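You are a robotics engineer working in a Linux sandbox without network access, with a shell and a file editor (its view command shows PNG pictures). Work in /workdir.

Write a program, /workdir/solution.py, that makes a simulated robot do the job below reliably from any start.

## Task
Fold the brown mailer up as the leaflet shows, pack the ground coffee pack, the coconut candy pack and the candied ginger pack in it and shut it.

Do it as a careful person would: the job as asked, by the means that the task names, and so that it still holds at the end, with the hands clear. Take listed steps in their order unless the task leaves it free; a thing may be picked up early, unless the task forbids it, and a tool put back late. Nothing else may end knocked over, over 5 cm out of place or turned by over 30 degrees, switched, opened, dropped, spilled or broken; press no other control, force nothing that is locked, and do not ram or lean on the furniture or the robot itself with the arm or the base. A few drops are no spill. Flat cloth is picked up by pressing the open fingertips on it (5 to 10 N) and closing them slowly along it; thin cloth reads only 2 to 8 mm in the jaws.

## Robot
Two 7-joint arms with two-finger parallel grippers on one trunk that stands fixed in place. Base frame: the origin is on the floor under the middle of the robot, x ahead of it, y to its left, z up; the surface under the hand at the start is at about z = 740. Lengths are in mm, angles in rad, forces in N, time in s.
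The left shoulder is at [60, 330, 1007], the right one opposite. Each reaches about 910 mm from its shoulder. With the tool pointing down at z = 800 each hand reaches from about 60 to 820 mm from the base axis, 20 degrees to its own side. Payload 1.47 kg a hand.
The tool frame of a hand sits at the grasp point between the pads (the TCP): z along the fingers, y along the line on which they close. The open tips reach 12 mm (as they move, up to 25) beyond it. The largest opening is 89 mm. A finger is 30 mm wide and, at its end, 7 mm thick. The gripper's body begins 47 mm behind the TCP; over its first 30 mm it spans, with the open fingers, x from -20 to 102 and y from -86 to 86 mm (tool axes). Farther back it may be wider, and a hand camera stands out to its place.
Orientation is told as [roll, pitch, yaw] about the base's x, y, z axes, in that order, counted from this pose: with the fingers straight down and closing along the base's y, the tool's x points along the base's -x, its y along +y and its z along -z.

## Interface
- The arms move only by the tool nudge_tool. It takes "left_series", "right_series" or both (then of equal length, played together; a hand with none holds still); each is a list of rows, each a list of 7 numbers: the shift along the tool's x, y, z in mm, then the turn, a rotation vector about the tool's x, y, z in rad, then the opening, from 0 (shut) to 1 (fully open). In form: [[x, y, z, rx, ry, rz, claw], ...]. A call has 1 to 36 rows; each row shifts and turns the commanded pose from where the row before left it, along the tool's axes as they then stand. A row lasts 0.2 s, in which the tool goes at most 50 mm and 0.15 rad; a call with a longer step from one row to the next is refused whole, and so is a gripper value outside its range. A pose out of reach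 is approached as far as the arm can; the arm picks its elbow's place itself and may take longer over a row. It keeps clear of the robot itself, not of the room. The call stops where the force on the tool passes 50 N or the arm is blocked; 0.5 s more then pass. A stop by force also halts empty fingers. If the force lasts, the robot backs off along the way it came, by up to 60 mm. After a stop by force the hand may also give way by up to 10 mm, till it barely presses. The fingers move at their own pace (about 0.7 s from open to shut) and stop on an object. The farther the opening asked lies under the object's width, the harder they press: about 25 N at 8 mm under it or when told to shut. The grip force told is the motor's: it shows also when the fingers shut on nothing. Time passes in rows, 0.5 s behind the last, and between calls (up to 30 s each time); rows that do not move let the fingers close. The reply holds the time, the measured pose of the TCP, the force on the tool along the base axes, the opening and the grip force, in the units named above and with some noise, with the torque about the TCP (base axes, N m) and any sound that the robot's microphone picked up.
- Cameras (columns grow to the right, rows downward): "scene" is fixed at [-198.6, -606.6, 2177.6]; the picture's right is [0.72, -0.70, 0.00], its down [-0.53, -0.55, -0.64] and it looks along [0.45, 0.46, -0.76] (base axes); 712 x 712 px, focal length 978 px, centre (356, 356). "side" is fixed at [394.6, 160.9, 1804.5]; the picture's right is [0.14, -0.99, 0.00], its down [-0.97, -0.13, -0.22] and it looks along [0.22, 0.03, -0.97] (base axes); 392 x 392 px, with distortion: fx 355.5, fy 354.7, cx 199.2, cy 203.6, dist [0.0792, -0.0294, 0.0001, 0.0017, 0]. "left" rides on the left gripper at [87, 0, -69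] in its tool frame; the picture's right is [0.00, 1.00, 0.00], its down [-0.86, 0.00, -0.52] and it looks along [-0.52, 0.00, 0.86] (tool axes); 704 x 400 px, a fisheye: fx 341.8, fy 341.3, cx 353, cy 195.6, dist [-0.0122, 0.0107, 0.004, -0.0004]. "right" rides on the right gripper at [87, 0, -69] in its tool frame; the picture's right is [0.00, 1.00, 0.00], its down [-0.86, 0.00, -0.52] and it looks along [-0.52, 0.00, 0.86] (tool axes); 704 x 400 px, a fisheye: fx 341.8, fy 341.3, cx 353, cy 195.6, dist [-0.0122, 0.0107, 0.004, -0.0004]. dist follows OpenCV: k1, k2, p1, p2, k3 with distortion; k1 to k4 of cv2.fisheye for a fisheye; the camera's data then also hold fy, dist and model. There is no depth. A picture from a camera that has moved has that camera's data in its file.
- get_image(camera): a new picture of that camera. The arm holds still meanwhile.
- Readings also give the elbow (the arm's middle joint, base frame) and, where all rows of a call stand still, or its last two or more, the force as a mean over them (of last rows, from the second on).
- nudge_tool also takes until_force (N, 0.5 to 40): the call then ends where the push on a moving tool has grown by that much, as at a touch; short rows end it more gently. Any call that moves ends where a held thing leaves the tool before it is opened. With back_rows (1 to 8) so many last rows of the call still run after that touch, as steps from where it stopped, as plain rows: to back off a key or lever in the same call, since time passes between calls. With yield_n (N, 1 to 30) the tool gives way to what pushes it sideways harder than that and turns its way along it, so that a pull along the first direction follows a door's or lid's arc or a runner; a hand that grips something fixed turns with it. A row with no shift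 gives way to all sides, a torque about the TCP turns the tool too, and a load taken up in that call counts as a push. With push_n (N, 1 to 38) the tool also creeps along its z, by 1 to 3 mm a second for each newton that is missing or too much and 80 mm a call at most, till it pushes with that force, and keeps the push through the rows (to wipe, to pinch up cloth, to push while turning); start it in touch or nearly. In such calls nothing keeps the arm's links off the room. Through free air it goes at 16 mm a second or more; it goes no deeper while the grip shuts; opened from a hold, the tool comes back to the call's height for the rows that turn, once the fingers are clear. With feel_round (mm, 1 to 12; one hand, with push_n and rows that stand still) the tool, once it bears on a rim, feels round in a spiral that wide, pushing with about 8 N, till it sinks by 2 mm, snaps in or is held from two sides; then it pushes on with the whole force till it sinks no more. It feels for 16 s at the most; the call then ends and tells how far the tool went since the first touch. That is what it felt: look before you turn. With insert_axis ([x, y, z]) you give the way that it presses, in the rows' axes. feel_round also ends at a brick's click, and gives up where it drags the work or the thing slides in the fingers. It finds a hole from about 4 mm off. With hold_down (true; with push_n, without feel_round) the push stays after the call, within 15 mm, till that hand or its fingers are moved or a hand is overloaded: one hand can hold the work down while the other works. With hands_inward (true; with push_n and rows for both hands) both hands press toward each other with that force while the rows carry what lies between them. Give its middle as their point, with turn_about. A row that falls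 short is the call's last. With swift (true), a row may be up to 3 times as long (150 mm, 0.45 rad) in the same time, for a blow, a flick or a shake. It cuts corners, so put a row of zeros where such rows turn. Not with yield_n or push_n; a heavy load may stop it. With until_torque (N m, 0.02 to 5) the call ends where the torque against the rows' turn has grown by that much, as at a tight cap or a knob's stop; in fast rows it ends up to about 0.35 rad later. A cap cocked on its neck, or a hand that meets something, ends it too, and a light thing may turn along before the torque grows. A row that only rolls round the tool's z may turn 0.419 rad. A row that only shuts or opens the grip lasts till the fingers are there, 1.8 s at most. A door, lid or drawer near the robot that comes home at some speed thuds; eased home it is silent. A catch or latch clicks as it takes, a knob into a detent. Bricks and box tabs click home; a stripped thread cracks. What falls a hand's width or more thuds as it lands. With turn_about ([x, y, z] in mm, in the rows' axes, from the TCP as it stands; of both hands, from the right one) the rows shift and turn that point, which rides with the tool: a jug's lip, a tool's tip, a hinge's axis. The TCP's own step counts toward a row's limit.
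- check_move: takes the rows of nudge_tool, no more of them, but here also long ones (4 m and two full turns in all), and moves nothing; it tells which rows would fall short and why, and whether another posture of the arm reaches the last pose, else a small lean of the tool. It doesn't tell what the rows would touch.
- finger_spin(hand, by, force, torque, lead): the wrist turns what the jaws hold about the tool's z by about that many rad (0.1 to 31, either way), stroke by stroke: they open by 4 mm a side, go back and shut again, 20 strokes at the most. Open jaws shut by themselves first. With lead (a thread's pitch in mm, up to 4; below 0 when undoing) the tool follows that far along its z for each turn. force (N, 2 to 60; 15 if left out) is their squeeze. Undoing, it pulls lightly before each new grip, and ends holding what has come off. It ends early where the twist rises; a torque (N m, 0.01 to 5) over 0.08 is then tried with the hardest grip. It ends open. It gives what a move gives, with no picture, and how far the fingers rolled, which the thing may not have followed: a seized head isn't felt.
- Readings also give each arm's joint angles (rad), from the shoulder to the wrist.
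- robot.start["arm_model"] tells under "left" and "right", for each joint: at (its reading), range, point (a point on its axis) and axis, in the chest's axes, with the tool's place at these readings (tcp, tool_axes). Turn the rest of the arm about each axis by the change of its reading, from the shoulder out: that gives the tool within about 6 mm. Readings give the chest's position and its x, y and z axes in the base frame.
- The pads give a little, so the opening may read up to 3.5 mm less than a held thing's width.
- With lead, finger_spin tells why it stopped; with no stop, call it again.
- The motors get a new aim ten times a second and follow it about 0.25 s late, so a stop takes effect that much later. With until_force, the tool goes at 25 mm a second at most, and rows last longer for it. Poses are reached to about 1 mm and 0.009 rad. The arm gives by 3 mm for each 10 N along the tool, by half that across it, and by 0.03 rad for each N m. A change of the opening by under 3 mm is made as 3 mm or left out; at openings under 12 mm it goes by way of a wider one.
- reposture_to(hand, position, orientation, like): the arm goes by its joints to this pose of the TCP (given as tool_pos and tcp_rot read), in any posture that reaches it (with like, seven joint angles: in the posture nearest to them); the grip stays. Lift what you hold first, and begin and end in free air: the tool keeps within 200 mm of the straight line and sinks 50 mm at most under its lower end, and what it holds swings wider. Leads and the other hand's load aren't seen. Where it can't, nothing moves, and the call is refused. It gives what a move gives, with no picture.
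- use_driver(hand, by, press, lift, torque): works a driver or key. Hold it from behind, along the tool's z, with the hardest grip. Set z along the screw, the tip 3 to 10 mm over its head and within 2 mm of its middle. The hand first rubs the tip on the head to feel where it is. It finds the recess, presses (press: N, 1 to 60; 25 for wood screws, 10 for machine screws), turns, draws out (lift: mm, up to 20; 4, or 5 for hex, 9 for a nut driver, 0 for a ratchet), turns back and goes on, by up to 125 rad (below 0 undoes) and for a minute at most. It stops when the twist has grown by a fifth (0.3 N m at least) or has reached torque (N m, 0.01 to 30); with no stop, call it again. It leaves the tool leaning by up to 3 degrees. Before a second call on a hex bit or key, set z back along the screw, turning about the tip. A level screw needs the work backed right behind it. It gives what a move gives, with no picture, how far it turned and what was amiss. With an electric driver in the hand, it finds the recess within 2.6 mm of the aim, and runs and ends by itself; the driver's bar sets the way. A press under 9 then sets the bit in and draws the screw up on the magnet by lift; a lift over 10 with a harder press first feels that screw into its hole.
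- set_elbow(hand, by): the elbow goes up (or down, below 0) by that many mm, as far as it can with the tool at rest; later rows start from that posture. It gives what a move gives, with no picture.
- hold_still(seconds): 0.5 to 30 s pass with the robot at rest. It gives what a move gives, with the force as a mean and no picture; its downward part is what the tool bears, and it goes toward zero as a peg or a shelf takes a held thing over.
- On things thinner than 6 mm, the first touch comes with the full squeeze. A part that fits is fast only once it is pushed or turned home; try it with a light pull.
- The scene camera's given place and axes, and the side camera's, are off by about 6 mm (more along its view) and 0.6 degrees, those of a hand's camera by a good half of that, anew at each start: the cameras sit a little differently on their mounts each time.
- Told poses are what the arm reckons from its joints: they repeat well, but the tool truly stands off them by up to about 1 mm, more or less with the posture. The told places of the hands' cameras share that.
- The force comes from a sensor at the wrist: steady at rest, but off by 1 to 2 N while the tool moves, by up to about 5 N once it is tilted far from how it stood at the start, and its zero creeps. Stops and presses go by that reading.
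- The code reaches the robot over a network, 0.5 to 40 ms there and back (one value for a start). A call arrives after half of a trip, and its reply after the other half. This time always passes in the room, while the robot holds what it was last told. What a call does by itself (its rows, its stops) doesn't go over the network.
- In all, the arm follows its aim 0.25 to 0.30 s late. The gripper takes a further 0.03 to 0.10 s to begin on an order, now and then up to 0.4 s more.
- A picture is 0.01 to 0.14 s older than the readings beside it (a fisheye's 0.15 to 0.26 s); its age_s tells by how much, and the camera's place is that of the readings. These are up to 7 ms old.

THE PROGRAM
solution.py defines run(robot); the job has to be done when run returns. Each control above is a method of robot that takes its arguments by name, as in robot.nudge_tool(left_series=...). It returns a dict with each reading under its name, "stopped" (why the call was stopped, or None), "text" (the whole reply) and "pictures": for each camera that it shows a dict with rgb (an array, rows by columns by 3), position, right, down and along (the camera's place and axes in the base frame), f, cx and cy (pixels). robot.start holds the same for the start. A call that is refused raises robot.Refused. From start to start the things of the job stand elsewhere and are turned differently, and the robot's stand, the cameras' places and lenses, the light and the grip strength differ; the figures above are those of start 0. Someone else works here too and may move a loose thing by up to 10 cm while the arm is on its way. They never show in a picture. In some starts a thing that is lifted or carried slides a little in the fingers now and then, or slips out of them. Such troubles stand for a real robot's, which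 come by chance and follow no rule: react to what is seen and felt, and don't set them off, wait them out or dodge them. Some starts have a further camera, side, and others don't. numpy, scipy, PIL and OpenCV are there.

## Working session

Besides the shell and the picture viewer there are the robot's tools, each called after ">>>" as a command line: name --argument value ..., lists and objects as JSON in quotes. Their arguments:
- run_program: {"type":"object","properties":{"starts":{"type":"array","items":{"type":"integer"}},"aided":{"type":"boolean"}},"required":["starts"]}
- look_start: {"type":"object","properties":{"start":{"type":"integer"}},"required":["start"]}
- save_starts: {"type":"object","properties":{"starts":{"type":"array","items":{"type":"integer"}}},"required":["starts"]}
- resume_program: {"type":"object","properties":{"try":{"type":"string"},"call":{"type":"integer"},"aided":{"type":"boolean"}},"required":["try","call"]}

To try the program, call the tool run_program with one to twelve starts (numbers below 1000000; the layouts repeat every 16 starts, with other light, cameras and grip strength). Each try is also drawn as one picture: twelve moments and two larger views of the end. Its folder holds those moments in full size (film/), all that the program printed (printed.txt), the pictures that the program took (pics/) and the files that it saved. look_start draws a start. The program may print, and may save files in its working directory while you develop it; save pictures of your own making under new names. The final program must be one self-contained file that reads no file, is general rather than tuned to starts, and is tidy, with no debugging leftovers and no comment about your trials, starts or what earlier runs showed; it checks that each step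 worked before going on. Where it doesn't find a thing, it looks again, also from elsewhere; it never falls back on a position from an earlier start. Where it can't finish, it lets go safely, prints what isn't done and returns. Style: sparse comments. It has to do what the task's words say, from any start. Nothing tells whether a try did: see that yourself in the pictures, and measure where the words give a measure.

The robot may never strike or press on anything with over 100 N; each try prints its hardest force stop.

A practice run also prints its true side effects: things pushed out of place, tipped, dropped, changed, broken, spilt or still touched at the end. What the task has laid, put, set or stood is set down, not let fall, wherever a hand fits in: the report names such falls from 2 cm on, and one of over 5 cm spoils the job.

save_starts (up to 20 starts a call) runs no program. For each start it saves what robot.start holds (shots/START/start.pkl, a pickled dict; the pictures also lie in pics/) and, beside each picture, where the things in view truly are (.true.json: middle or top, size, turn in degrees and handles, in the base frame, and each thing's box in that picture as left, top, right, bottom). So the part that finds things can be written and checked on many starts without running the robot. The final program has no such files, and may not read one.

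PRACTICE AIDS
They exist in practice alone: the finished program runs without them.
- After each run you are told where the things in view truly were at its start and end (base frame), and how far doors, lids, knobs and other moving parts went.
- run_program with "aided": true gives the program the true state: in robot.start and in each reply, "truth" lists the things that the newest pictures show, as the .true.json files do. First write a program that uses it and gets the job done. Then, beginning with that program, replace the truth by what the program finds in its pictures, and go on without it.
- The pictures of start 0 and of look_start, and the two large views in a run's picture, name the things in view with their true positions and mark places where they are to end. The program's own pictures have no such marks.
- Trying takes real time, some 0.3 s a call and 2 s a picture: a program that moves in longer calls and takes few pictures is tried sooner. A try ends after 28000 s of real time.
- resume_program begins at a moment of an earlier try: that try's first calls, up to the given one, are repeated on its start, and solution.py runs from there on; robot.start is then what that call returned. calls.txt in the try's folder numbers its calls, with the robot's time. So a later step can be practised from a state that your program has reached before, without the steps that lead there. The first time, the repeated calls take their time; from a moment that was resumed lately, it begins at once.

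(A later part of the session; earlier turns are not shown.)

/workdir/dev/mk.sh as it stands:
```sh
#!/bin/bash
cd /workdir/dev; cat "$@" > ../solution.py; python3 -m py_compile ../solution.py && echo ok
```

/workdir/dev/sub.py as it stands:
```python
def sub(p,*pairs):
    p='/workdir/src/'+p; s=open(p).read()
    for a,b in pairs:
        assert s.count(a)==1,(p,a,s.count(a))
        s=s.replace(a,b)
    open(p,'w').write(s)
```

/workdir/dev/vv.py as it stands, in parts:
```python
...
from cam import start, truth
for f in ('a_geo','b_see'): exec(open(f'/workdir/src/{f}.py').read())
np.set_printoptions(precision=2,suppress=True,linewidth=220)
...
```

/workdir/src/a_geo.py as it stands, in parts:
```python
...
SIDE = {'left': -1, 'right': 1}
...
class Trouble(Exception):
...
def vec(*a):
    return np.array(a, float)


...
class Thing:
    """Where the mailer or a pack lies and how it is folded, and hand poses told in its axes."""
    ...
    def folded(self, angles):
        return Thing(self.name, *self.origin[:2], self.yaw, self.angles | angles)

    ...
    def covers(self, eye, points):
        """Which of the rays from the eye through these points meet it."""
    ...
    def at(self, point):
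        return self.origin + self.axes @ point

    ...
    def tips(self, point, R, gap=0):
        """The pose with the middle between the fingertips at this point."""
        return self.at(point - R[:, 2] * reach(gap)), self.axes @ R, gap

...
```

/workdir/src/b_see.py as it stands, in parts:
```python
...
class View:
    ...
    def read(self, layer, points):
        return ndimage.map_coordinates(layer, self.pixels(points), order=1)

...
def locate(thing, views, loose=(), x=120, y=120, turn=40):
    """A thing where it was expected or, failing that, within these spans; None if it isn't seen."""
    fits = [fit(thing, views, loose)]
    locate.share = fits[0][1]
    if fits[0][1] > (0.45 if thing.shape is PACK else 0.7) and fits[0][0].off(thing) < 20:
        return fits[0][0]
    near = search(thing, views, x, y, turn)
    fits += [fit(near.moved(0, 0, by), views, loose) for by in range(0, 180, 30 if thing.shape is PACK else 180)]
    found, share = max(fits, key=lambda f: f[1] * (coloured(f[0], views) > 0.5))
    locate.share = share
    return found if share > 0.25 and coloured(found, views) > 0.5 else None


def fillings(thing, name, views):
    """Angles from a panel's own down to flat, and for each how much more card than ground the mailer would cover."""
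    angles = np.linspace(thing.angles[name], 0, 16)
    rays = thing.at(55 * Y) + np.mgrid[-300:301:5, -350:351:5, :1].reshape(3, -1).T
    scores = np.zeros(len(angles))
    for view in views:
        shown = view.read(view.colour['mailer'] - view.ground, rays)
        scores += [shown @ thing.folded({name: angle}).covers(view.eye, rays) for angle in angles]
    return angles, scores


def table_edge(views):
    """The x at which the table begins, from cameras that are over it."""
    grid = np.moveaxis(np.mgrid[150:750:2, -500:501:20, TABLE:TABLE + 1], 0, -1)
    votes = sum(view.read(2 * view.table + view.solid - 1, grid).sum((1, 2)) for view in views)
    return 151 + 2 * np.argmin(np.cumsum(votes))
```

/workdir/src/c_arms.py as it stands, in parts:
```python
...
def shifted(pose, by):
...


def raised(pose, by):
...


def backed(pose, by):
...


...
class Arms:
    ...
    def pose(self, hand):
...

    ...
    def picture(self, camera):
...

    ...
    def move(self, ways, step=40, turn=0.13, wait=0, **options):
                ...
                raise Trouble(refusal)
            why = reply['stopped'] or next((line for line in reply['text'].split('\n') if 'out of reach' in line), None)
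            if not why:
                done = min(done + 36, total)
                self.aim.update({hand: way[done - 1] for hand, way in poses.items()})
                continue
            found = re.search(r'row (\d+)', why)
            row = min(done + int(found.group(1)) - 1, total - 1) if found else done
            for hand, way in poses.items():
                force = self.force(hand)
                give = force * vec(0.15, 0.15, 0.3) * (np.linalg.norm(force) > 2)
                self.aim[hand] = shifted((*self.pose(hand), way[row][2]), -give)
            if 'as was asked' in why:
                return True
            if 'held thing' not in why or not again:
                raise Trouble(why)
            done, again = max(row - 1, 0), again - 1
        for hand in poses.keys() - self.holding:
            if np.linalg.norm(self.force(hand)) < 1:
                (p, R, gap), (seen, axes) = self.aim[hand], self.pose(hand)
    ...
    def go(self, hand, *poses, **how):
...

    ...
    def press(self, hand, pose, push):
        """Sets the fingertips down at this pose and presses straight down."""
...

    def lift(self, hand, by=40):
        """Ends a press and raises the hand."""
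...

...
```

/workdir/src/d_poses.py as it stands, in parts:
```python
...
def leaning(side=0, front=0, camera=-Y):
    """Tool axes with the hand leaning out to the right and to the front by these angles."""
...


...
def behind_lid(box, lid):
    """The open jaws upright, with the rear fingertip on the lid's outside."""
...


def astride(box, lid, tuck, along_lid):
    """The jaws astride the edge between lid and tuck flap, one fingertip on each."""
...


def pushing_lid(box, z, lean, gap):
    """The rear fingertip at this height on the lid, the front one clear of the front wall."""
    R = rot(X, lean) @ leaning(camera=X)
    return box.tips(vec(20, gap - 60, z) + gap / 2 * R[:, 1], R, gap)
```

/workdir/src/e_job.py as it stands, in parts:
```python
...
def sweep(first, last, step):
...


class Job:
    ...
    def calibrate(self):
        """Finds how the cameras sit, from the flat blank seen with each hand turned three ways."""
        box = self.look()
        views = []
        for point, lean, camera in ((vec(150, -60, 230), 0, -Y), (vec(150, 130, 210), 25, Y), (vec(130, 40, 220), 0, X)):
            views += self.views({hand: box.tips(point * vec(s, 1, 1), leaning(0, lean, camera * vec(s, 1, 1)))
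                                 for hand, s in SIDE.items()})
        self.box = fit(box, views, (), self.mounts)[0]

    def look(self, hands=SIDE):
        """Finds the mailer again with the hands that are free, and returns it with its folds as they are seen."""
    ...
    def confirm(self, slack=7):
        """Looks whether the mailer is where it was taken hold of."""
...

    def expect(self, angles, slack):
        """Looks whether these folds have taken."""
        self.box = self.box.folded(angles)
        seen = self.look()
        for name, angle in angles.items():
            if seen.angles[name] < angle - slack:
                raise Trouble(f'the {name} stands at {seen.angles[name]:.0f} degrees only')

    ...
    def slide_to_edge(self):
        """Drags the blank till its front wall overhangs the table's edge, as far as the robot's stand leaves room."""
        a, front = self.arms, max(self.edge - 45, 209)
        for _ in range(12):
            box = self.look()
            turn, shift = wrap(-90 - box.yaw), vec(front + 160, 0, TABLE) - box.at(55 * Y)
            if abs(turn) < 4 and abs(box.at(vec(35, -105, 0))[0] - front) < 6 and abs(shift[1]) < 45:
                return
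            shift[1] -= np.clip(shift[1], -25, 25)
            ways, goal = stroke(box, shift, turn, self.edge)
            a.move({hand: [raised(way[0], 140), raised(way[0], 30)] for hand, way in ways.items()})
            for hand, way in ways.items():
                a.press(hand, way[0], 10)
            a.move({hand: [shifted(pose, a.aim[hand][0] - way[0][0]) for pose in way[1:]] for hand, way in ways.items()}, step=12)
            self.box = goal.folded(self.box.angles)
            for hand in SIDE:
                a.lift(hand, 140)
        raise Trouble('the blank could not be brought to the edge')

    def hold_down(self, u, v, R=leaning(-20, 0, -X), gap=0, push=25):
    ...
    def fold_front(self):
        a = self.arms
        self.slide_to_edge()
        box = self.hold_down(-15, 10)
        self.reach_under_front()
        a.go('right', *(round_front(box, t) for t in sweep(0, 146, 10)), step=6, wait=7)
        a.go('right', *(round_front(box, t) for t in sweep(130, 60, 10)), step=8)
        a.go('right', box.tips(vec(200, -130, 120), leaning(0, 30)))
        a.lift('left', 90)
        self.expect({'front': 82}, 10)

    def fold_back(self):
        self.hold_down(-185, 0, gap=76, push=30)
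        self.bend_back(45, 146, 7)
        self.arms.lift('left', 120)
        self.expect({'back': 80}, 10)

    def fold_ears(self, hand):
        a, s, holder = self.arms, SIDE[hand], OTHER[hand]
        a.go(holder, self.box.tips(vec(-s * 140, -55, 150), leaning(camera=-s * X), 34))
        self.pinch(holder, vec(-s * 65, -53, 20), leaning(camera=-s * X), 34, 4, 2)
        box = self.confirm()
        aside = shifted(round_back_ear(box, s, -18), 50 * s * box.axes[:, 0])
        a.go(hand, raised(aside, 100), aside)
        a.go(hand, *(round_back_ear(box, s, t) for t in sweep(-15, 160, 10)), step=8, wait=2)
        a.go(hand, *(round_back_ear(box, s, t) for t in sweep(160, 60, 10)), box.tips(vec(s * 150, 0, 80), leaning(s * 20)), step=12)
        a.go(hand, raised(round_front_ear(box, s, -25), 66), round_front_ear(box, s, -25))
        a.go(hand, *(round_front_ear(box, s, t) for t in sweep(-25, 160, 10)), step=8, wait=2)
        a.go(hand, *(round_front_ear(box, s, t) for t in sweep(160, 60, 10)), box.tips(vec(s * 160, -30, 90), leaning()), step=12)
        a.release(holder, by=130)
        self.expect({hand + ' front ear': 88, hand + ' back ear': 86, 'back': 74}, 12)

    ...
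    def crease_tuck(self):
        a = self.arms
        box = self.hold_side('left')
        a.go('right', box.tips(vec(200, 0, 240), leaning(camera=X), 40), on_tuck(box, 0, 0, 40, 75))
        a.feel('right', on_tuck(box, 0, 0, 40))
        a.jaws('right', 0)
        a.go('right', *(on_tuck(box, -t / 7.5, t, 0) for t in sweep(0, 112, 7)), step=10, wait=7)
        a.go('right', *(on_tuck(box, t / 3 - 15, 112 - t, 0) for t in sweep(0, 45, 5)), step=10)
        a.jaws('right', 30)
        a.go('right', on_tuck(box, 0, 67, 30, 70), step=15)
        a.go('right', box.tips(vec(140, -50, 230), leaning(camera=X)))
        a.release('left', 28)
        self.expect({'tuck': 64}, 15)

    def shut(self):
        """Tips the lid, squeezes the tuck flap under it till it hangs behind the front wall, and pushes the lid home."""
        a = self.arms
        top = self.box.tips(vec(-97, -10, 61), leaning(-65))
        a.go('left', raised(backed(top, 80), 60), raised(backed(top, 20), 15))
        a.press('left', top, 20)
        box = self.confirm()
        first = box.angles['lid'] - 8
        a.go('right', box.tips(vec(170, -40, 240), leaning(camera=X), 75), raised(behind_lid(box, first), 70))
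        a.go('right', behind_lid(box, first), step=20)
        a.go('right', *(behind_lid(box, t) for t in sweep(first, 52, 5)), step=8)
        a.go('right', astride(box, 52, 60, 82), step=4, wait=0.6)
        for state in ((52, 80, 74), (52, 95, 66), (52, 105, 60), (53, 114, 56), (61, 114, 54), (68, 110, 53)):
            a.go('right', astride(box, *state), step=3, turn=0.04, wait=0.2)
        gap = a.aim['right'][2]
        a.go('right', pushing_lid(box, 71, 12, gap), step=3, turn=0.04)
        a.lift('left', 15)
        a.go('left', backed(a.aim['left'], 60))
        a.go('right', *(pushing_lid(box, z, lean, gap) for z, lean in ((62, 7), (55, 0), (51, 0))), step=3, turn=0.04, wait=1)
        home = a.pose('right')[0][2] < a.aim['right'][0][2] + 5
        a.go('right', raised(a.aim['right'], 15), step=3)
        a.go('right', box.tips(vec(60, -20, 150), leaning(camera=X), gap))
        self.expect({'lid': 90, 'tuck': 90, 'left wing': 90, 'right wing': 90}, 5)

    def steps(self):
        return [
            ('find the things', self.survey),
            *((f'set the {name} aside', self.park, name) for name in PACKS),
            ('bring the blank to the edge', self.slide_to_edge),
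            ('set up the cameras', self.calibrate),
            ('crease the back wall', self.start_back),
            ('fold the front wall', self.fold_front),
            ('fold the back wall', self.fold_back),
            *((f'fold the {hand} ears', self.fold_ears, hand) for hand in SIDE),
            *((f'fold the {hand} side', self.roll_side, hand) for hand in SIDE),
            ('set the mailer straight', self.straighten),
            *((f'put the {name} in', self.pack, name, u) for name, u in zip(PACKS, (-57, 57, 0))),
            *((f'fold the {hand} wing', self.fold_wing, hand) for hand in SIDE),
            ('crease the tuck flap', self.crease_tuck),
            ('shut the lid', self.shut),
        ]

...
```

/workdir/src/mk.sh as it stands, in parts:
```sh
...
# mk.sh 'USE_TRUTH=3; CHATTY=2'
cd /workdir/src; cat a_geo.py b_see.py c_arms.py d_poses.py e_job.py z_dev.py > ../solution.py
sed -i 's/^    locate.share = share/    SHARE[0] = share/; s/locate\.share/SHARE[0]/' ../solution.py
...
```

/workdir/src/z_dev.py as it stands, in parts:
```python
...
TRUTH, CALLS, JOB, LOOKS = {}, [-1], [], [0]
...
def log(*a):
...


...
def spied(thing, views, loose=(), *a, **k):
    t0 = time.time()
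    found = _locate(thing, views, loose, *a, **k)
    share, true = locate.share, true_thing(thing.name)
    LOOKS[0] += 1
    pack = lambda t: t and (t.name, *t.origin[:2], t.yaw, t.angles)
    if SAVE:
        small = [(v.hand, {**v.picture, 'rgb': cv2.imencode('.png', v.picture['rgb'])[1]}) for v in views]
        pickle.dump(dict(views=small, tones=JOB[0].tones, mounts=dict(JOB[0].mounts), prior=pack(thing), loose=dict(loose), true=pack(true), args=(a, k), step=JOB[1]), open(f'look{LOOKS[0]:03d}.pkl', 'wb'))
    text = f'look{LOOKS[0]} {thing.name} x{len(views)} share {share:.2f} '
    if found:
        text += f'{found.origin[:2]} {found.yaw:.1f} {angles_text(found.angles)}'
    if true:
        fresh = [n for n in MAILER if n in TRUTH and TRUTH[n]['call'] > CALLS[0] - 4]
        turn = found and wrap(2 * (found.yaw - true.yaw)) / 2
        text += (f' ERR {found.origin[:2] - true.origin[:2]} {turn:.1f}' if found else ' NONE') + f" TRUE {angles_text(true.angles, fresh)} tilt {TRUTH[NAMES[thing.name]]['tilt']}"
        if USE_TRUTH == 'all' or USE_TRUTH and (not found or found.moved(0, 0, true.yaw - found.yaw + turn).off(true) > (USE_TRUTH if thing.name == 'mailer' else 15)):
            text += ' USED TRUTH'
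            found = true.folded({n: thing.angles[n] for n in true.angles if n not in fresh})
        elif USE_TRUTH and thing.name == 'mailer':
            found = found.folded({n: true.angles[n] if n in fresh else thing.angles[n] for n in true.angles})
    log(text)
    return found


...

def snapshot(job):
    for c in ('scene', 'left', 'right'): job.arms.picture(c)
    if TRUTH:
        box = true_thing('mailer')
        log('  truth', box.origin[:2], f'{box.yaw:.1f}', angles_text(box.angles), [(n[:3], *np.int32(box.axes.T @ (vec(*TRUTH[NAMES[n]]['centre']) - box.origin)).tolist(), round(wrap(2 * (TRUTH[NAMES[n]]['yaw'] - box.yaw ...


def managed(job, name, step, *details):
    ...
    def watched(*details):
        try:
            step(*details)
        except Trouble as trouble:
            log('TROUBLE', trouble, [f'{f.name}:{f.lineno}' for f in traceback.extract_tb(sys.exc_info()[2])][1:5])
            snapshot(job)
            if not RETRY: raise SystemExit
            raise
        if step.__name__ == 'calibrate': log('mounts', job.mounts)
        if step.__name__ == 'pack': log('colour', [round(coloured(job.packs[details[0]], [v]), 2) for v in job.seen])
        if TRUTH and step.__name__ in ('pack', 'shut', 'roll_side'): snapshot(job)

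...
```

```bash
cd /workdir/dev; cat > /tmp/ed.py <<'E'
import sys; sys.path.insert(0,'/workdir/dev')
from sub import sub
s=open('/workdir/src/e_job.py').read()
def part(a,b): return s[s.index(a):s.index(b)]
sub('e_job.py',
(part("        seen = self.look()\n        for name, angle in angles","    # Packs"),'''        self.look()
        for name, angle in angles.items():
            seen = bend(self.box, name, self.seen)
            if seen < angle - slack:
                self.box = self.box.folded({name: seen})
                raise Trouble(f'the {name} stands at {seen:.0f} degrees only')

'''),
(part("    def shut(self)","    def steps"),'''    def tuck_in(self):
        """Tips the lid and squeezes the tuck flap under it, till it hangs behind the front wall."""
        a = self.arms
        top = self.box.tips(vec(-97, -10, 61), leaning(-65))
        a.go('left', raised(backed(top, 80), 60), raised(backed(top, 20), 15))
        a.press('left', top, 20)
        box = self.confirm()
        first = box.angles['lid'] - 8
        a.go('right', box.tips(vec(170, -40, 240), leaning(camera=X), 75), raised(behind_lid(box, first), 70))
        a.go('right', behind_lid(box, first), step=20)
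        a.go('right', *(behind_lid(box, t) for t in sweep(first, 52, 5)), step=8)
        a.go('right', astride(box, 52, 60, 82), step=4, wait=0.6)
        for state in ((52, 80, 74), (52, 95, 66), (52, 105, 60), (53, 114, 56), (61, 114, 54), (68, 110, 53)):
            a.go('right', astride(box, *state), step=3, turn=0.04, wait=0.2)
        a.go('right', pushing_lid(box, 71, 12), step=3, turn=0.04)
        a.lift('left', 15)
        a.go('left', backed(a.aim['left'], 60))

    def shut(self):
        a = self.arms
        if self.box.angles['lid'] < 65:
            self.tuck_in()
        else:
            a.go('right', raised(pushing_lid(self.box, 71, 12), 110), raised(pushing_lid(self.box, 71, 12), 25))
        way = [pushing_lid(self.box, z, lean) for z, lean in ((62, 7), (55, 0), (51, 0))]
        a.go('right', *way, step=3, turn=0.04, wait=1)
        short = a.pose('right')[0][2] - way[-1][0][2]
        a.go('right', raised(a.aim['right'], 15), step=3)
        a.go('right', self.box.tips(vec(60, -20, 150), leaning(camera=X), None))
        self.expect({'lid': 90, 'tuck': 90, 'left wing': 96, 'right wing': 96}, 10)
        if short > 6:
            raise Trouble('the lid does not go home')

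'''.replace("leaning(camera=X), None))","leaning(camera=X), 49))")),
("self.expect({'front': 82}, 10)","self.expect({'front': 82}, 15)"),
("self.expect({'back': 80}, 10)","self.expect({'back': 80}, 12)"),
("'back': 74}, 12)","'back': 74}, 20)"),
("self.expect({'tuck': 64}, 15)","self.expect({'tuck': 64}, 20)"))
sub('d_poses.py',('def pushing_lid(box, z, lean, gap):','def pushing_lid(box, z, lean, gap=49):'))
s=open('/workdir/src/b_see.py').read()
sub('b_see.py',(part('def fillings','def table_edge'),'''def bend(thing, name, views):
    """The angle, from a panel's own down to flat, at which the mailer covers most card and least ground."""
    angles = np.linspace(thing.angles[name], 0, 16)
    rays = thing.at(55 * Y) + np.mgrid[-300:301:5, -350:351:5, :1].reshape(3, -1).T
    scores = 0.7 * angles
    for view in views:
        shown = view.read(view.colour['mailer'] - view.ground, rays)
        scores += [shown @ thing.folded({name: angle}).covers(view.eye, rays) for angle in angles]
    return angles[scores.argmax()]


'''))
sub('c_arms.py',('''            for hand, way in poses.items():
                force = self.force(hand)
                give = force * vec(0.15, 0.15, 0.3) * (np.linalg.norm(force) > 2)
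                self.aim[hand] = shifted((*self.pose(hand), way[row][2]), -give)''','''            for hand in SIDE:
                force, gap = self.force(hand), (poses[hand][row] if hand in poses else self.aim[hand])[2]
                give = force * vec(0.15, 0.15, 0.3) * (np.linalg.norm(force) > 2)
                self.aim[hand] = shifted((*self.pose(hand), gap), -give)'''))
sub('z_dev.py',
('''        elif USE_TRUTH and thing.name == 'mailer':
            found = found.folded({n: true.angles[n] if n in fresh else thing.angles[n] for n in true.angles})
''',''),
('''def snapshot(job):
    for c in ('scene', 'left', 'right'): job.arms.picture(c)
''','''_bend = bend


def bend(thing, name, views):
    out = _bend(thing, name, views)
    t = TRUTH.get(name, {})
    log(f"  bend {name} {out:.0f} want {thing.angles[name]:.0f} true {t.get('now')} age {CALLS[0] - t.get('call', 0)}")
    return out


def snapshot(job):
    for c in ('scene', 'left', 'right'): job.arms.picture(c)
'''),
("step.__name__ in ('pack', 'shut', 'roll_side')","step.__name__ in ('pack', 'shut', 'roll_side', 'crease_tuck')"))
E
python3 /tmp/ed.py; cd ..; python3 - <<'E'
for f in ('a_geo','b_see','c_arms','d_poses'): exec(open(f'/workdir/src/{f}.py').read().replace('locate.share','_'))
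print(astride(Thing('mailer',0,0,0),68,110,53)[2])
E
src/mk.sh "USE_TRUTH=4; CHATTY=1"
```

```text
48.942548836717684
ok
```

>>> run_program --starts '[1,2,3,5,6,8,10,11,14,15]' --aided true

```text
start 1: the program ran to its end; ended at 383 s after 262 calls; force stops 0; side effects: none; picture: runs/050_start1/film.png
truly, at the start (base frame, mm): brown mailer middle [334.0, -13.0, 741.0], turned -78.0 degrees; ground coffee pack middle [422.0, 334.0, 751.0], turned 89.0 degrees; brown mailer inside top [338.0, -12.0, 743.0], turned -78.0 degrees; coconut candy pack middle [641.0, -224.0, 751.0], turned 40.0 degrees; candied ginger pack middle [380.0, -297.0, 751.0], turned -35.0 degrees; brown mailer left lid wing middle [463.0, 128.0, 741.0], turned to 0.0 degrees (shut 90.0, open 0.0); brown mailer left back ear middle [384.0, 123.0, 741.0], turned to 0.0 degrees (shut 90.0, open 0.0); brown mailer tuck flap middle [557.0, 34.0, 741.0], turned to -0.0 degrees (shut 90.0, open 0.0); brown mailer lid middle [485.0, 19.0, 741.0], turned to -0.0 degrees (shut 90.0, open 0.0); brown mailer left wall top middle [301.0, 144.0, 741.0], turned to 0.0 degrees (shut 90.0, open 0.0); brown mailer left inner wall middle [295.0, 172.0, 741.0], turned to 0.0 degrees (shut 90.0, open 0.0); brown mailer left outer wall middle [307.0, 114.0, 741.0], turned to -0.0 degrees (shut 90.0, open 0.0); brown mailer back wall middle [411.0, 3.0, 741.0], turned to -0.0 degrees (shut 90.0, open 0.0); leaflet middle [768.0, 57.0, 873.0], turned -89.0 degrees; brown mailer right inner wall middle [373.0, -198.0, 741.0], turned to 0.0 degrees (shut 90.0, open 0.0); brown mailer right wall top middle [367.0, -169.0, 741.0], turned to 0.0 degrees (shut 90.0, open 0.0)
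truly, at the end (base frame, mm): brown mailer middle [316.0, 1.0, 741.0], turned -87.0 degrees; ground coffee pack middle [422.0, 334.0, 751.0], turned 89.0 degrees; brown mailer inside top [320.0, 1.0, 743.0], turned -87.0 degrees; coconut candy pack middle [300.0, -420.0, 751.0], turned 41.0 degrees; candied ginger pack middle [399.0, -420.0, 751.0], turned -35.0 degrees; brown mailer tuck flap middle [473.0, 8.0, 882.0], turned to 0.0 degrees (shut 90.0, open 0.0); brown mailer lid middle [429.0, 6.0, 824.0], turned to 0.4 degrees (shut 90.0, open 0.0); brown mailer left lid wing middle [425.0, 117.0, 824.0], turned to 0.1 degrees (shut 90.0, open 0.0); brown mailer front wall middle [261.0, -1.0, 768.0], turned to 82.9 degrees (shut 90.0, open 0.0); brown mailer back wall middle [384.0, 4.0, 763.0], turned to 52.9 degrees (shut 90.0, open 0.0); brown mailer left front ear middle [256.0, 121.0, 766.0], turned to -0.6 degrees (shut 90.0, open 0.0); brown mailer left back ear middle [377.0, 126.0, 762.0], turned to 0.1 degrees (shut 90.0, open 0.0); brown mailer right lid wing middle [434.0, -105.0, 825.0], turned to 1.4 degrees (shut 90.0, open 0.0); brown mailer left outer wall middle [310.0, 131.0, 742.0], turned to 0.1 degrees (shut 90.0, open 0.0); brown mailer left wall top middle [309.0, 161.0, 742.0], turned to -0.0 degrees (shut 90.0, open 0.0); brown mailer right front ear middle [267.0, -123.0, 766.0], turned to -0.6 degrees (shut 90.0, open 0.0)
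truly, parts that move: brown mailer left lid wing turns from 90 (shut) to 0 (open) degrees: 0 at the start, 0 to 0.1 on the way, 0.1 at the end; brown mailer left back ear turns from 90 (shut) to 0 (open) degrees: 0 at the start, 0 to 0.1 on the way, 0.1 at the end; brown mailer tuck flap turns from 90 (shut) to 0 (open) degrees: -0 at the start, -0 to -0 on the way, 0 at the end; brown mailer lid turns from 90 (shut) to 0 (open) degrees: -0 at the start, -0 to 6.5 on the way, 0.4 at the end; brown mailer left wall top turns from 90 (shut) to 0 (open) degrees: 0 at the start, 0 to 0 on the way, -0 at the end; brown mailer left inner wall turns from 90 (shut) to 0 (open) degrees: 0 at the start, 0 to 0 on the way, -0 at the end; brown mailer left outer wall turns from 90 (shut) to 0 (open) degrees: -0 at the start, -0 to 2.2 on the way, 0.1 at the end; brown mailer back wall turns from 90 (shut) to 0 (open) degrees: -0 at the start, -0 to 105.4 on the way, 52.9 at the end
Trying to fold the front wall: right hand out of reach, approached as far as the arm can: row 4 (row 4: the arm would meet the robot's body; short by 27.0 mm and 0.0 rad)
Trying to fold the front wall: right hand out of reach, approached as far as the arm can: row 1 (row 1: the arm would meet the robot's body; short by 10.0 mm and 0.0 rad)
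Trying to fold the front wall: right hand out of reach, approached as far as the arm can: row 1 (row 1: the arm would meet the robot's body; short by 10.0 mm and 0.0 rad)
Not done: fold the front wall, fold the back wall, fold the left ears, fold the right ears, fold the left side, fold the right side, set the mailer straight, put the coffee pack in, put the coconut pack in, put the ginger pack in, fold the left wing, fold the right wing, crease the tuck flap, shut the lid

start 2: the program ran to its end; ended at 712 s after 466 calls; force stops 0; side effects: none; picture: runs/050_start2/film.png
truly, at the start (base frame, mm): brown mailer middle [614.0, 119.0, 741.0], turned -80.0 degrees; ground coffee pack middle [720.0, 360.0, 751.0], turned 70.0 degrees; brown mailer inside top [618.0, 120.0, 743.0], turned -80.0 degrees; coconut candy pack middle [668.0, -252.0, 751.0], turned 176.0 degrees; candied ginger pack middle [650.0, -348.0, 751.0], turned -26.0 degrees; brown mailer left front ear middle [517.0, 226.0, 741.0], turned to -0.0 degrees (shut 90.0, open 0.0); brown mailer front wall middle [538.0, 105.0, 741.0], turned to 0.0 degrees (shut 90.0, open 0.0); brown mailer left outer wall middle [591.0, 247.0, 741.0], turned to -0.0 degrees (shut 90.0, open 0.0); brown mailer left wall top middle [586.0, 276.0, 741.0], turned to -0.0 degrees (shut 90.0, open 0.0); brown mailer left inner wall middle [581.0, 305.0, 741.0], turned to 0.0 degrees (shut 90.0, open 0.0); brown mailer right front ear middle [561.0, -15.0, 741.0], turned to -0.0 degrees (shut 90.0, open 0.0); brown mailer left back ear middle [668.0, 253.0, 741.0], turned to 0.0 degrees (shut 90.0, open 0.0); brown mailer back wall middle [691.0, 133.0, 741.0], turned to -0.0 degrees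 (shut 90.0, open 0.0); brown mailer right outer wall middle [638.0, -9.0, 741.0], turned to -0.0 degrees (shut 90.0, open 0.0); brown mailer right wall top middle [643.0, -39.0, 741.0], turned to 0.0 degrees (shut 90.0, open 0.0); brown mailer right back ear middle [712.0, 12.0, 741.0], turned to 0.0 degrees (shut 90.0, open 0.0)
truly, at the end (base frame, mm): brown mailer middle [484.0, 19.0, 741.0], turned -83.0 degrees; ground coffee pack middle [499.0, 436.0, 751.0], turned 70.0 degrees; brown mailer inside top [488.0, 20.0, 743.0], turned -83.0 degrees; coconut candy pack middle [498.0, -420.0, 751.0], turned 176.0 degrees; candied ginger pack middle [650.0, -348.0, 751.0], turned -26.0 degrees; brown mailer tuck flap middle [571.0, 29.0, 914.0], turned to 0.0 degrees (shut 90.0, open 0.0); brown mailer right lid wing middle [569.0, -83.0, 843.0], turned to 1.3 degrees (shut 90.0, open 0.0); brown mailer lid middle [556.0, 28.0, 842.0], turned to 0.2 degrees (shut 90.0, open 0.0); brown mailer right front ear middle [463.0, -85.0, 770.0], turned to 88.1 degrees (shut 90.0, open 0.0); brown mailer right back ear middle [531.0, -77.0, 771.0], turned to 87.7 degrees (shut 90.0, open 0.0); brown mailer front wall middle [429.0, 13.0, 767.0], turned to 81.5 degrees (shut 90.0, open 0.0); brown mailer right outer wall middle [499.0, -110.0, 742.0], turned to 0.9 degrees (shut 90.0, open 0.0); brown mailer right wall top middle [503.0, -140.0, 742.0], turned to -0.3 degrees (shut 90.0, open 0.0); brown mailer back wall middle [541.0, 26.0, 768.0], turned to 78.1 degrees (shut 90.0, open 0.0); brown mailer left lid wing middle [543.0, 138.0, 843.0], turned to 0.2 degrees (shut 90.0, open 0.0); brown mailer right inner wall middle [506.0, -168.0, 743.0], turned to 0.3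 degrees (shut 90.0, open 0.0)
truly, parts that move: brown mailer left front ear turns from 90 (shut) to 0 (open) degrees: -0 at the start, -7.5 to 158.4 on the way, 86.9 at the end; brown mailer front wall turns from 90 (shut) to 0 (open) degrees: 0 at the start, 0 to 138.3 on the way, 81.5 at the end; brown mailer left outer wall turns from 90 (shut) to 0 (open) degrees: -0 at the start, -0.2 to 1.9 on the way, 0.1 at the end; brown mailer left wall top turns from 90 (shut) to 0 (open) degrees: -0 at the start, -0.2 to -0 on the way, -0.1 at the end; brown mailer left inner wall turns from 90 (shut) to 0 (open) degrees: 0 at the start, 0 to 0.2 on the way, 0 at the end; brown mailer right front ear turns from 90 (shut) to 0 (open) degrees: -0 at the start, -7.5 to 158.3 on the way, 88.1 at the end; brown mailer left back ear turns from 90 (shut) to 0 (open) degrees: 0 at the start, -6.7 to 156.6 on the way, 87.9 at the end; brown mailer back wall turns from 90 (shut) to 0 (open) degrees: -0 at the start, -0 to 139 on the way, 78.1 at the end
Trying to fold the left side: nothing bears under the fingers
Trying to fold the left side: nothing bears under the fingers
Trying to fold the left side: the mailer has shifted
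Not done: fold the left side, fold the right side, set the mailer straight, put the coffee pack in, put the coconut pack in, put the ginger pack in, fold the left wing, fold the right wing, crease the tuck flap, shut the lid

start 3: the program ran to its end; ended at 662 s after 429 calls; force stops 0; side effects: none; picture: runs/050_start3/film.png
truly, at the start (base frame, mm): brown mailer middle [579.0, -25.0, 741.0], turned -100.0 degrees; ground coffee pack middle [772.0, 155.0, 751.0], turned 94.0 degrees; brown mailer inside top [583.0, -25.0, 743.0], turned -100.0 degrees; coconut candy pack middle [681.0, -295.0, 751.0], turned 81.0 degrees; candied ginger pack middle [760.0, -416.0, 751.0], turned -57.0 degrees; brown mailer left front ear middle [525.0, 109.0, 741.0], turned to -0.0 degrees (shut 90.0, open 0.0); brown mailer front wall middle [502.0, -11.0, 741.0], turned to 0.0 degrees (shut 90.0, open 0.0); brown mailer left outer wall middle [602.0, 103.0, 741.0], turned to -0.0 degrees (shut 90.0, open 0.0); brown mailer left wall top middle [607.0, 133.0, 741.0], turned to -0.0 degrees (shut 90.0, open 0.0); brown mailer left inner wall middle [612.0, 161.0, 741.0], turned to 0.0 degrees (shut 90.0, open 0.0); brown mailer left back ear middle [676.0, 82.0, 741.0], turned to 0.0 degrees (shut 90.0, open 0.0); brown mailer right front ear middle [481.0, -131.0, 741.0], turned to -0.0 degrees (shut 90.0, open 0.0); brown mailer back wall middle [656.0, -39.0, 741.0], turned to -0.0 degrees (shut 90.0, open 0.0); brown mailer right outer wall middle [555.0, -153.0, 741.0], turned to -0.0 degrees (shut 90.0, open 0.0); brown mailer left lid wing middle [751.0, 57.0, 741.0], turned to 0.0 degrees (shut 90.0, open 0.0); brown mailer right wall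 top middle [550.0, -182.0, 741.0], turned to 0.0 degrees (shut 90.0, open 0.0)
truly, at the end (base frame, mm): brown mailer middle [537.0, 17.0, 741.0], turned -84.0 degrees; ground coffee pack middle [552.0, 420.0, 751.0], turned 96.0 degrees; brown mailer inside top [541.0, 17.0, 743.0], turned -84.0 degrees; coconut candy pack middle [554.0, -421.0, 751.0], turned 81.0 degrees; candied ginger pack middle [650.0, -421.0, 751.0], turned -59.0 degrees; brown mailer right lid wing middle [630.0, -85.0, 841.0], turned to 1.4 degrees (shut 90.0, open 0.0); brown mailer tuck flap middle [640.0, 28.0, 909.0], turned to -0.0 degrees (shut 90.0, open 0.0); brown mailer right front ear middle [514.0, -87.0, 770.0], turned to 87.3 degrees (shut 90.0, open 0.0); brown mailer lid middle [619.0, 26.0, 840.0], turned to 0.6 degrees (shut 90.0, open 0.0); brown mailer right back ear middle [585.0, -80.0, 772.0], turned to 86.9 degrees (shut 90.0, open 0.0); brown mailer front wall middle [481.0, 11.0, 767.0], turned to 80.9 degrees (shut 90.0, open 0.0); brown mailer right outer wall middle [550.0, -112.0, 742.0], turned to 0.8 degrees (shut 90.0, open 0.0); brown mailer right wall top middle [553.0, -142.0, 742.0], turned to 0.1 degrees (shut 90.0, open 0.0); brown mailer back wall middle [596.0, 23.0, 767.0], turned to 72.2 degrees (shut 90.0, open 0.0); brown mailer right inner wall middle [556.0, -171.0, 743.0], turned to -0.0 degrees (shut 90.0, open 0.0); brown mailer left lid wing middle [607.0, 136.0, 840.0], turned to 0.1 degrees (shut 90.0, open 0.0)
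truly, parts that move: brown mailer left front ear turns from 90 (shut) to 0 (open) degrees: -0 at the start, -5.6 to 155.7 on the way, 86.3 at the end; brown mailer front wall turns from 90 (shut) to 0 (open) degrees: 0 at the start, 0 to 137.3 on the way, 80.9 at the end; brown mailer left outer wall turns from 90 (shut) to 0 (open) degrees: -0 at the start, -0 to 1.5 on the way, 0 at the end; brown mailer left wall top turns from 90 (shut) to 0 (open) degrees: -0 at the start, -0.2 to -0 on the way, -0.2 at the end; brown mailer left inner wall turns from 90 (shut) to 0 (open) degrees: 0 at the start, 0 to 0.2 on the way, 0.2 at the end; brown mailer left back ear turns from 90 (shut) to 0 (open) degrees: 0 at the start, -7.1 to 157.9 on the way, 88.5 at the end; brown mailer right front ear turns from 90 (shut) to 0 (open) degrees: -0 at the start, -5.6 to 156.9 on the way, 87.3 at the end; brown mailer back wall turns from 90 (shut) to 0 (open) degrees: -0 at the start, -0 to 139.5 on the way, 72.2 at the end
Trying to set the coffee pack aside: the coffee pack slipped
Trying to fold the left side: the mailer has shifted
Trying to fold the left side: the mailer has shifted
Trying to fold the left side: the mailer has shifted
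Not done: fold the left side, fold the right side, set the mailer straight, put the coffee pack in, put the coconut pack in, put the ginger pack in, fold the left wing, fold the right wing, crease the tuck flap, shut the lid

start 5: the program ran to its end; ended at 652 s after 433 calls; force stops 0; side effects: none; picture: runs/050_start5/film.png
truly, at the start (base frame, mm): brown mailer middle [612.0, 123.0, 741.0], turned 13.0 degrees; ground coffee pack middle [626.0, 475.0, 751.0], turned -90.0 degrees; brown mailer inside top [611.0, 127.0, 743.0], turned 13.0 degrees; coconut candy pack middle [710.0, -220.0, 751.0], turned 70.0 degrees; candied ginger pack middle [638.0, -69.0, 751.0], turned -73.0 degrees; brown mailer left lid wing middle [469.0, 249.0, 741.0], turned to 0.0 degrees (shut 90.0, open 0.0); brown mailer left back ear middle [476.0, 170.0, 741.0], turned to 0.0 degrees (shut 90.0, open 0.0); brown mailer lid middle [577.0, 274.0, 741.0], turned to -0.0 degrees (shut 90.0, open 0.0); brown mailer tuck flap middle [561.0, 345.0, 741.0], turned to -0.0 degrees (shut 90.0, open 0.0); brown mailer back wall middle [594.0, 200.0, 741.0], turned to -0.0 degrees (shut 90.0, open 0.0); brown mailer left front ear middle [510.0, 21.0, 741.0], turned to -0.0 degrees (shut 90.0, open 0.0); brown mailer left outer wall middle [486.0, 94.0, 741.0], turned to -0.0 degrees (shut 90.0, open 0.0); brown mailer left wall top middle [456.0, 87.0, 741.0], turned to -0.0 degrees (shut 90.0, open 0.0); brown mailer left inner wall middle [428.0, 81.0, 741.0], turned to -0.0 degrees (shut 90.0, open 0.0); brown mailer right lid wing middle [685.0, 300.0, 741.0], turned to 0.0 degrees (shut 90.0, open 0.0); brown mailer front wall middle [630.0, 48.0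, 741.0], turned to 0.0 degrees (shut 90.0, open 0.0)
truly, at the end (base frame, mm): brown mailer middle [491.0, 16.0, 741.0], turned -87.0 degrees; ground coffee pack middle [499.0, 461.0, 751.0], turned -89.0 degrees; brown mailer inside top [495.0, 17.0, 743.0], turned -87.0 degrees; coconut candy pack middle [499.0, -419.0, 751.0], turned 70.0 degrees; candied ginger pack middle [604.0, -419.0, 751.0], turned -76.0 degrees; brown mailer right lid wing middle [580.0, -90.0, 840.0], turned to 1.4 degrees (shut 90.0, open 0.0); brown mailer tuck flap middle [597.0, 22.0, 909.0], turned to 0.1 degrees (shut 90.0, open 0.0); brown mailer right front ear middle [463.0, -86.0, 770.0], turned to 88.0 degrees (shut 90.0, open 0.0); brown mailer lid middle [575.0, 21.0, 839.0], turned to 0.6 degrees (shut 90.0, open 0.0); brown mailer right back ear middle [535.0, -83.0, 772.0], turned to 85.7 degrees (shut 90.0, open 0.0); brown mailer front wall middle [436.0, 14.0, 767.0], turned to 81.4 degrees (shut 90.0, open 0.0); brown mailer right outer wall middle [498.0, -113.0, 742.0], turned to 0.9 degrees (shut 90.0, open 0.0); brown mailer right wall top middle [499.0, -143.0, 742.0], turned to 0.2 degrees (shut 90.0, open 0.0); brown mailer right inner wall middle [501.0, -172.0, 743.0], turned to 0.0 degrees (shut 90.0, open 0.0); brown mailer back wall middle [551.0, 19.0, 767.0], turned to 71.7 degrees (shut 90.0, open 0.0); brown mailer left lid wing middle [569.0, 132.0, 840.0], turned to 0.3 degrees (shut 90.0, open 0.0)
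truly, parts that move: brown mailer left lid wing turns from 90 (shut) to 0 (open) degrees: 0 at the start, 0 to 0.3 on the way, 0.3 at the end; brown mailer left back ear turns from 90 (shut) to 0 (open) degrees: 0 at the start, -6.7 to 152.4 on the way, 85.3 at the end; brown mailer lid turns from 90 (shut) to 0 (open) degrees: -0 at the start, -0 to 6.3 on the way, 0.6 at the end; brown mailer tuck flap turns from 90 (shut) to 0 (open) degrees: -0 at the start, -0 to 0.1 on the way, 0.1 at the end; brown mailer back wall turns from 90 (shut) to 0 (open) degrees: -0 at the start, -0 to 139.2 on the way, 71.7 at the end; brown mailer left front ear turns from 90 (shut) to 0 (open) degrees: -0 at the start, -7.4 to 161.8 on the way, 89.8 at the end; brown mailer left outer wall turns from 90 (shut) to 0 (open) degrees: -0 at the start, -0.1 to 2.3 on the way, 0.1 at the end; brown mailer left wall top turns from 90 (shut) to 0 (open) degrees: -0 at the start, -0.2 to -0 on the way, -0.2 at the end
Trying to fold the left side: the mailer has shifted
Trying to fold the left side: the mailer has shifted
Trying to fold the left side: the mailer has shifted
Not done: fold the left side, fold the right side, set the mailer straight, put the coffee pack in, put the coconut pack in, put the ginger pack in, fold the left wing, fold the right wing, crease the tuck flap, shut the lid

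start 6: the program ran to its end; ended at 762 s after 509 calls; force stops 0; side effects: none; picture: runs/050_start6/film.png
truly, at the start (base frame, mm): brown mailer middle [685.0, -60.0, 741.0], turned 104.0 degrees; ground coffee pack middle [687.0, 341.0, 751.0], turned 26.0 degrees; brown mailer inside top [682.0, -61.0, 743.0], turned 104.0 degrees; coconut candy pack middle [880.0, -351.0, 751.0], turned -165.0 degrees; candied ginger pack middle [668.0, -361.0, 751.0], turned -4.0 degrees; brown mailer right lid wing middle [508.0, 10.0, 741.0], turned to 0.0 degrees (shut 90.0, open 0.0); brown mailer right back ear middle [582.0, 40.0, 741.0], turned to 0.0 degrees (shut 90.0, open 0.0); brown mailer right inner wall middle [640.0, 123.0, 741.0], turned to 0.0 degrees (shut 90.0, open 0.0); brown mailer right wall top middle [647.0, 95.0, 741.0], turned to 0.0 degrees (shut 90.0, open 0.0); brown mailer tuck flap middle [465.0, -115.0, 741.0], turned to -0.0 degrees (shut 90.0, open 0.0); brown mailer right outer wall middle [654.0, 66.0, 741.0], turned to -0.0 degrees (shut 90.0, open 0.0); brown mailer lid middle [535.0, -98.0, 741.0], turned to -0.0 degrees (shut 90.0, open 0.0); brown mailer left lid wing middle [562.0, -206.0, 741.0], turned to 0.0 degrees (shut 90.0, open 0.0); brown mailer back wall middle [610.0, -79.0, 741.0], turned to -0.0 degrees (shut 90.0, open 0.0); brown mailer right front ear middle [730.0, 77.0, 741.0], turned to -0.0 degrees (shut 90.0, open 0.0); brown mailer left back ear middle [640.0, -198.0, 741.0], turned to 0.0 degrees (shut 90.0, open 0.0)
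truly, at the end (base frame, mm): brown mailer middle [582.0, 18.0, 741.0], turned -81.0 degrees; ground coffee pack middle [687.0, 341.0, 751.0], turned 26.0 degrees; brown mailer inside top [586.0, 19.0, 743.0], turned -81.0 degrees; coconut candy pack middle [601.0, -519.0, 751.0], turned -165.0 degrees; candied ginger pack middle [602.0, -420.0, 751.0], turned -5.0 degrees; brown mailer tuck flap middle [682.0, 33.0, 910.0], turned to 0.1 degrees (shut 90.0, open 0.0); brown mailer left lid wing middle [645.0, 140.0, 841.0], turned to 0.1 degrees (shut 90.0, open 0.0); brown mailer right lid wing middle [678.0, -79.0, 841.0], turned to 1.3 degrees (shut 90.0, open 0.0); brown mailer lid middle [662.0, 30.0, 840.0], turned to 0.5 degrees (shut 90.0, open 0.0); brown mailer right front ear middle [565.0, -85.0, 769.0], turned to 90.7 degrees (shut 90.0, open 0.0); brown mailer left front ear middle [534.0, 113.0, 769.0], turned to 87.4 degrees (shut 90.0, open 0.0); brown mailer left back ear middle [604.0, 124.0, 772.0], turned to 87.2 degrees (shut 90.0, open 0.0); brown mailer right back ear middle [634.0, -77.0, 772.0], turned to 85.8 degrees (shut 90.0, open 0.0); brown mailer front wall middle [528.0, 10.0, 768.0], turned to 82.7 degrees (shut 90.0, open 0.0); brown mailer left outer wall middle [562.0, 147.0, 742.0], turned to 0.1 degrees (shut 90.0, open 0.0); brown mailer right outer wall middle [602.0, -110.0, 742.0], turned to 1.0 degrees (shut 90.0, open 0.0)
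truly, parts that move: brown mailer right lid wing turns from 90 (shut) to 0 (open) degrees: 0 at the start, 0 to 4.3 on the way, 1.3 at the end; brown mailer right back ear turns from 90 (shut) to 0 (open) degrees: 0 at the start, -1.4 to 153.2 on the way, 85.8 at the end; brown mailer right inner wall turns from 90 (shut) to 0 (open) degrees: 0 at the start, 0 to 0 on the way, -0 at the end; brown mailer right wall top turns from 90 (shut) to 0 (open) degrees: 0 at the start, 0 to 0 on the way, 0 at the end; brown mailer tuck flap turns from 90 (shut) to 0 (open) degrees: -0 at the start, -0 to 0.1 on the way, 0.1 at the end; brown mailer right outer wall turns from 90 (shut) to 0 (open) degrees: -0 at the start, -0 to 1.5 on the way, 1 at the end; brown mailer lid turns from 90 (shut) to 0 (open) degrees: -0 at the start, -0 to 6.3 on the way, 0.5 at the end; brown mailer left lid wing turns from 90 (shut) to 0 (open) degrees: 0 at the start, 0 to 0.1 on the way, 0.1 at the end
Trying to fold the left side: nothing bears under the fingers
Trying to fold the left side: nothing bears under the fingers
Trying to fold the left side: nothing bears under the fingers
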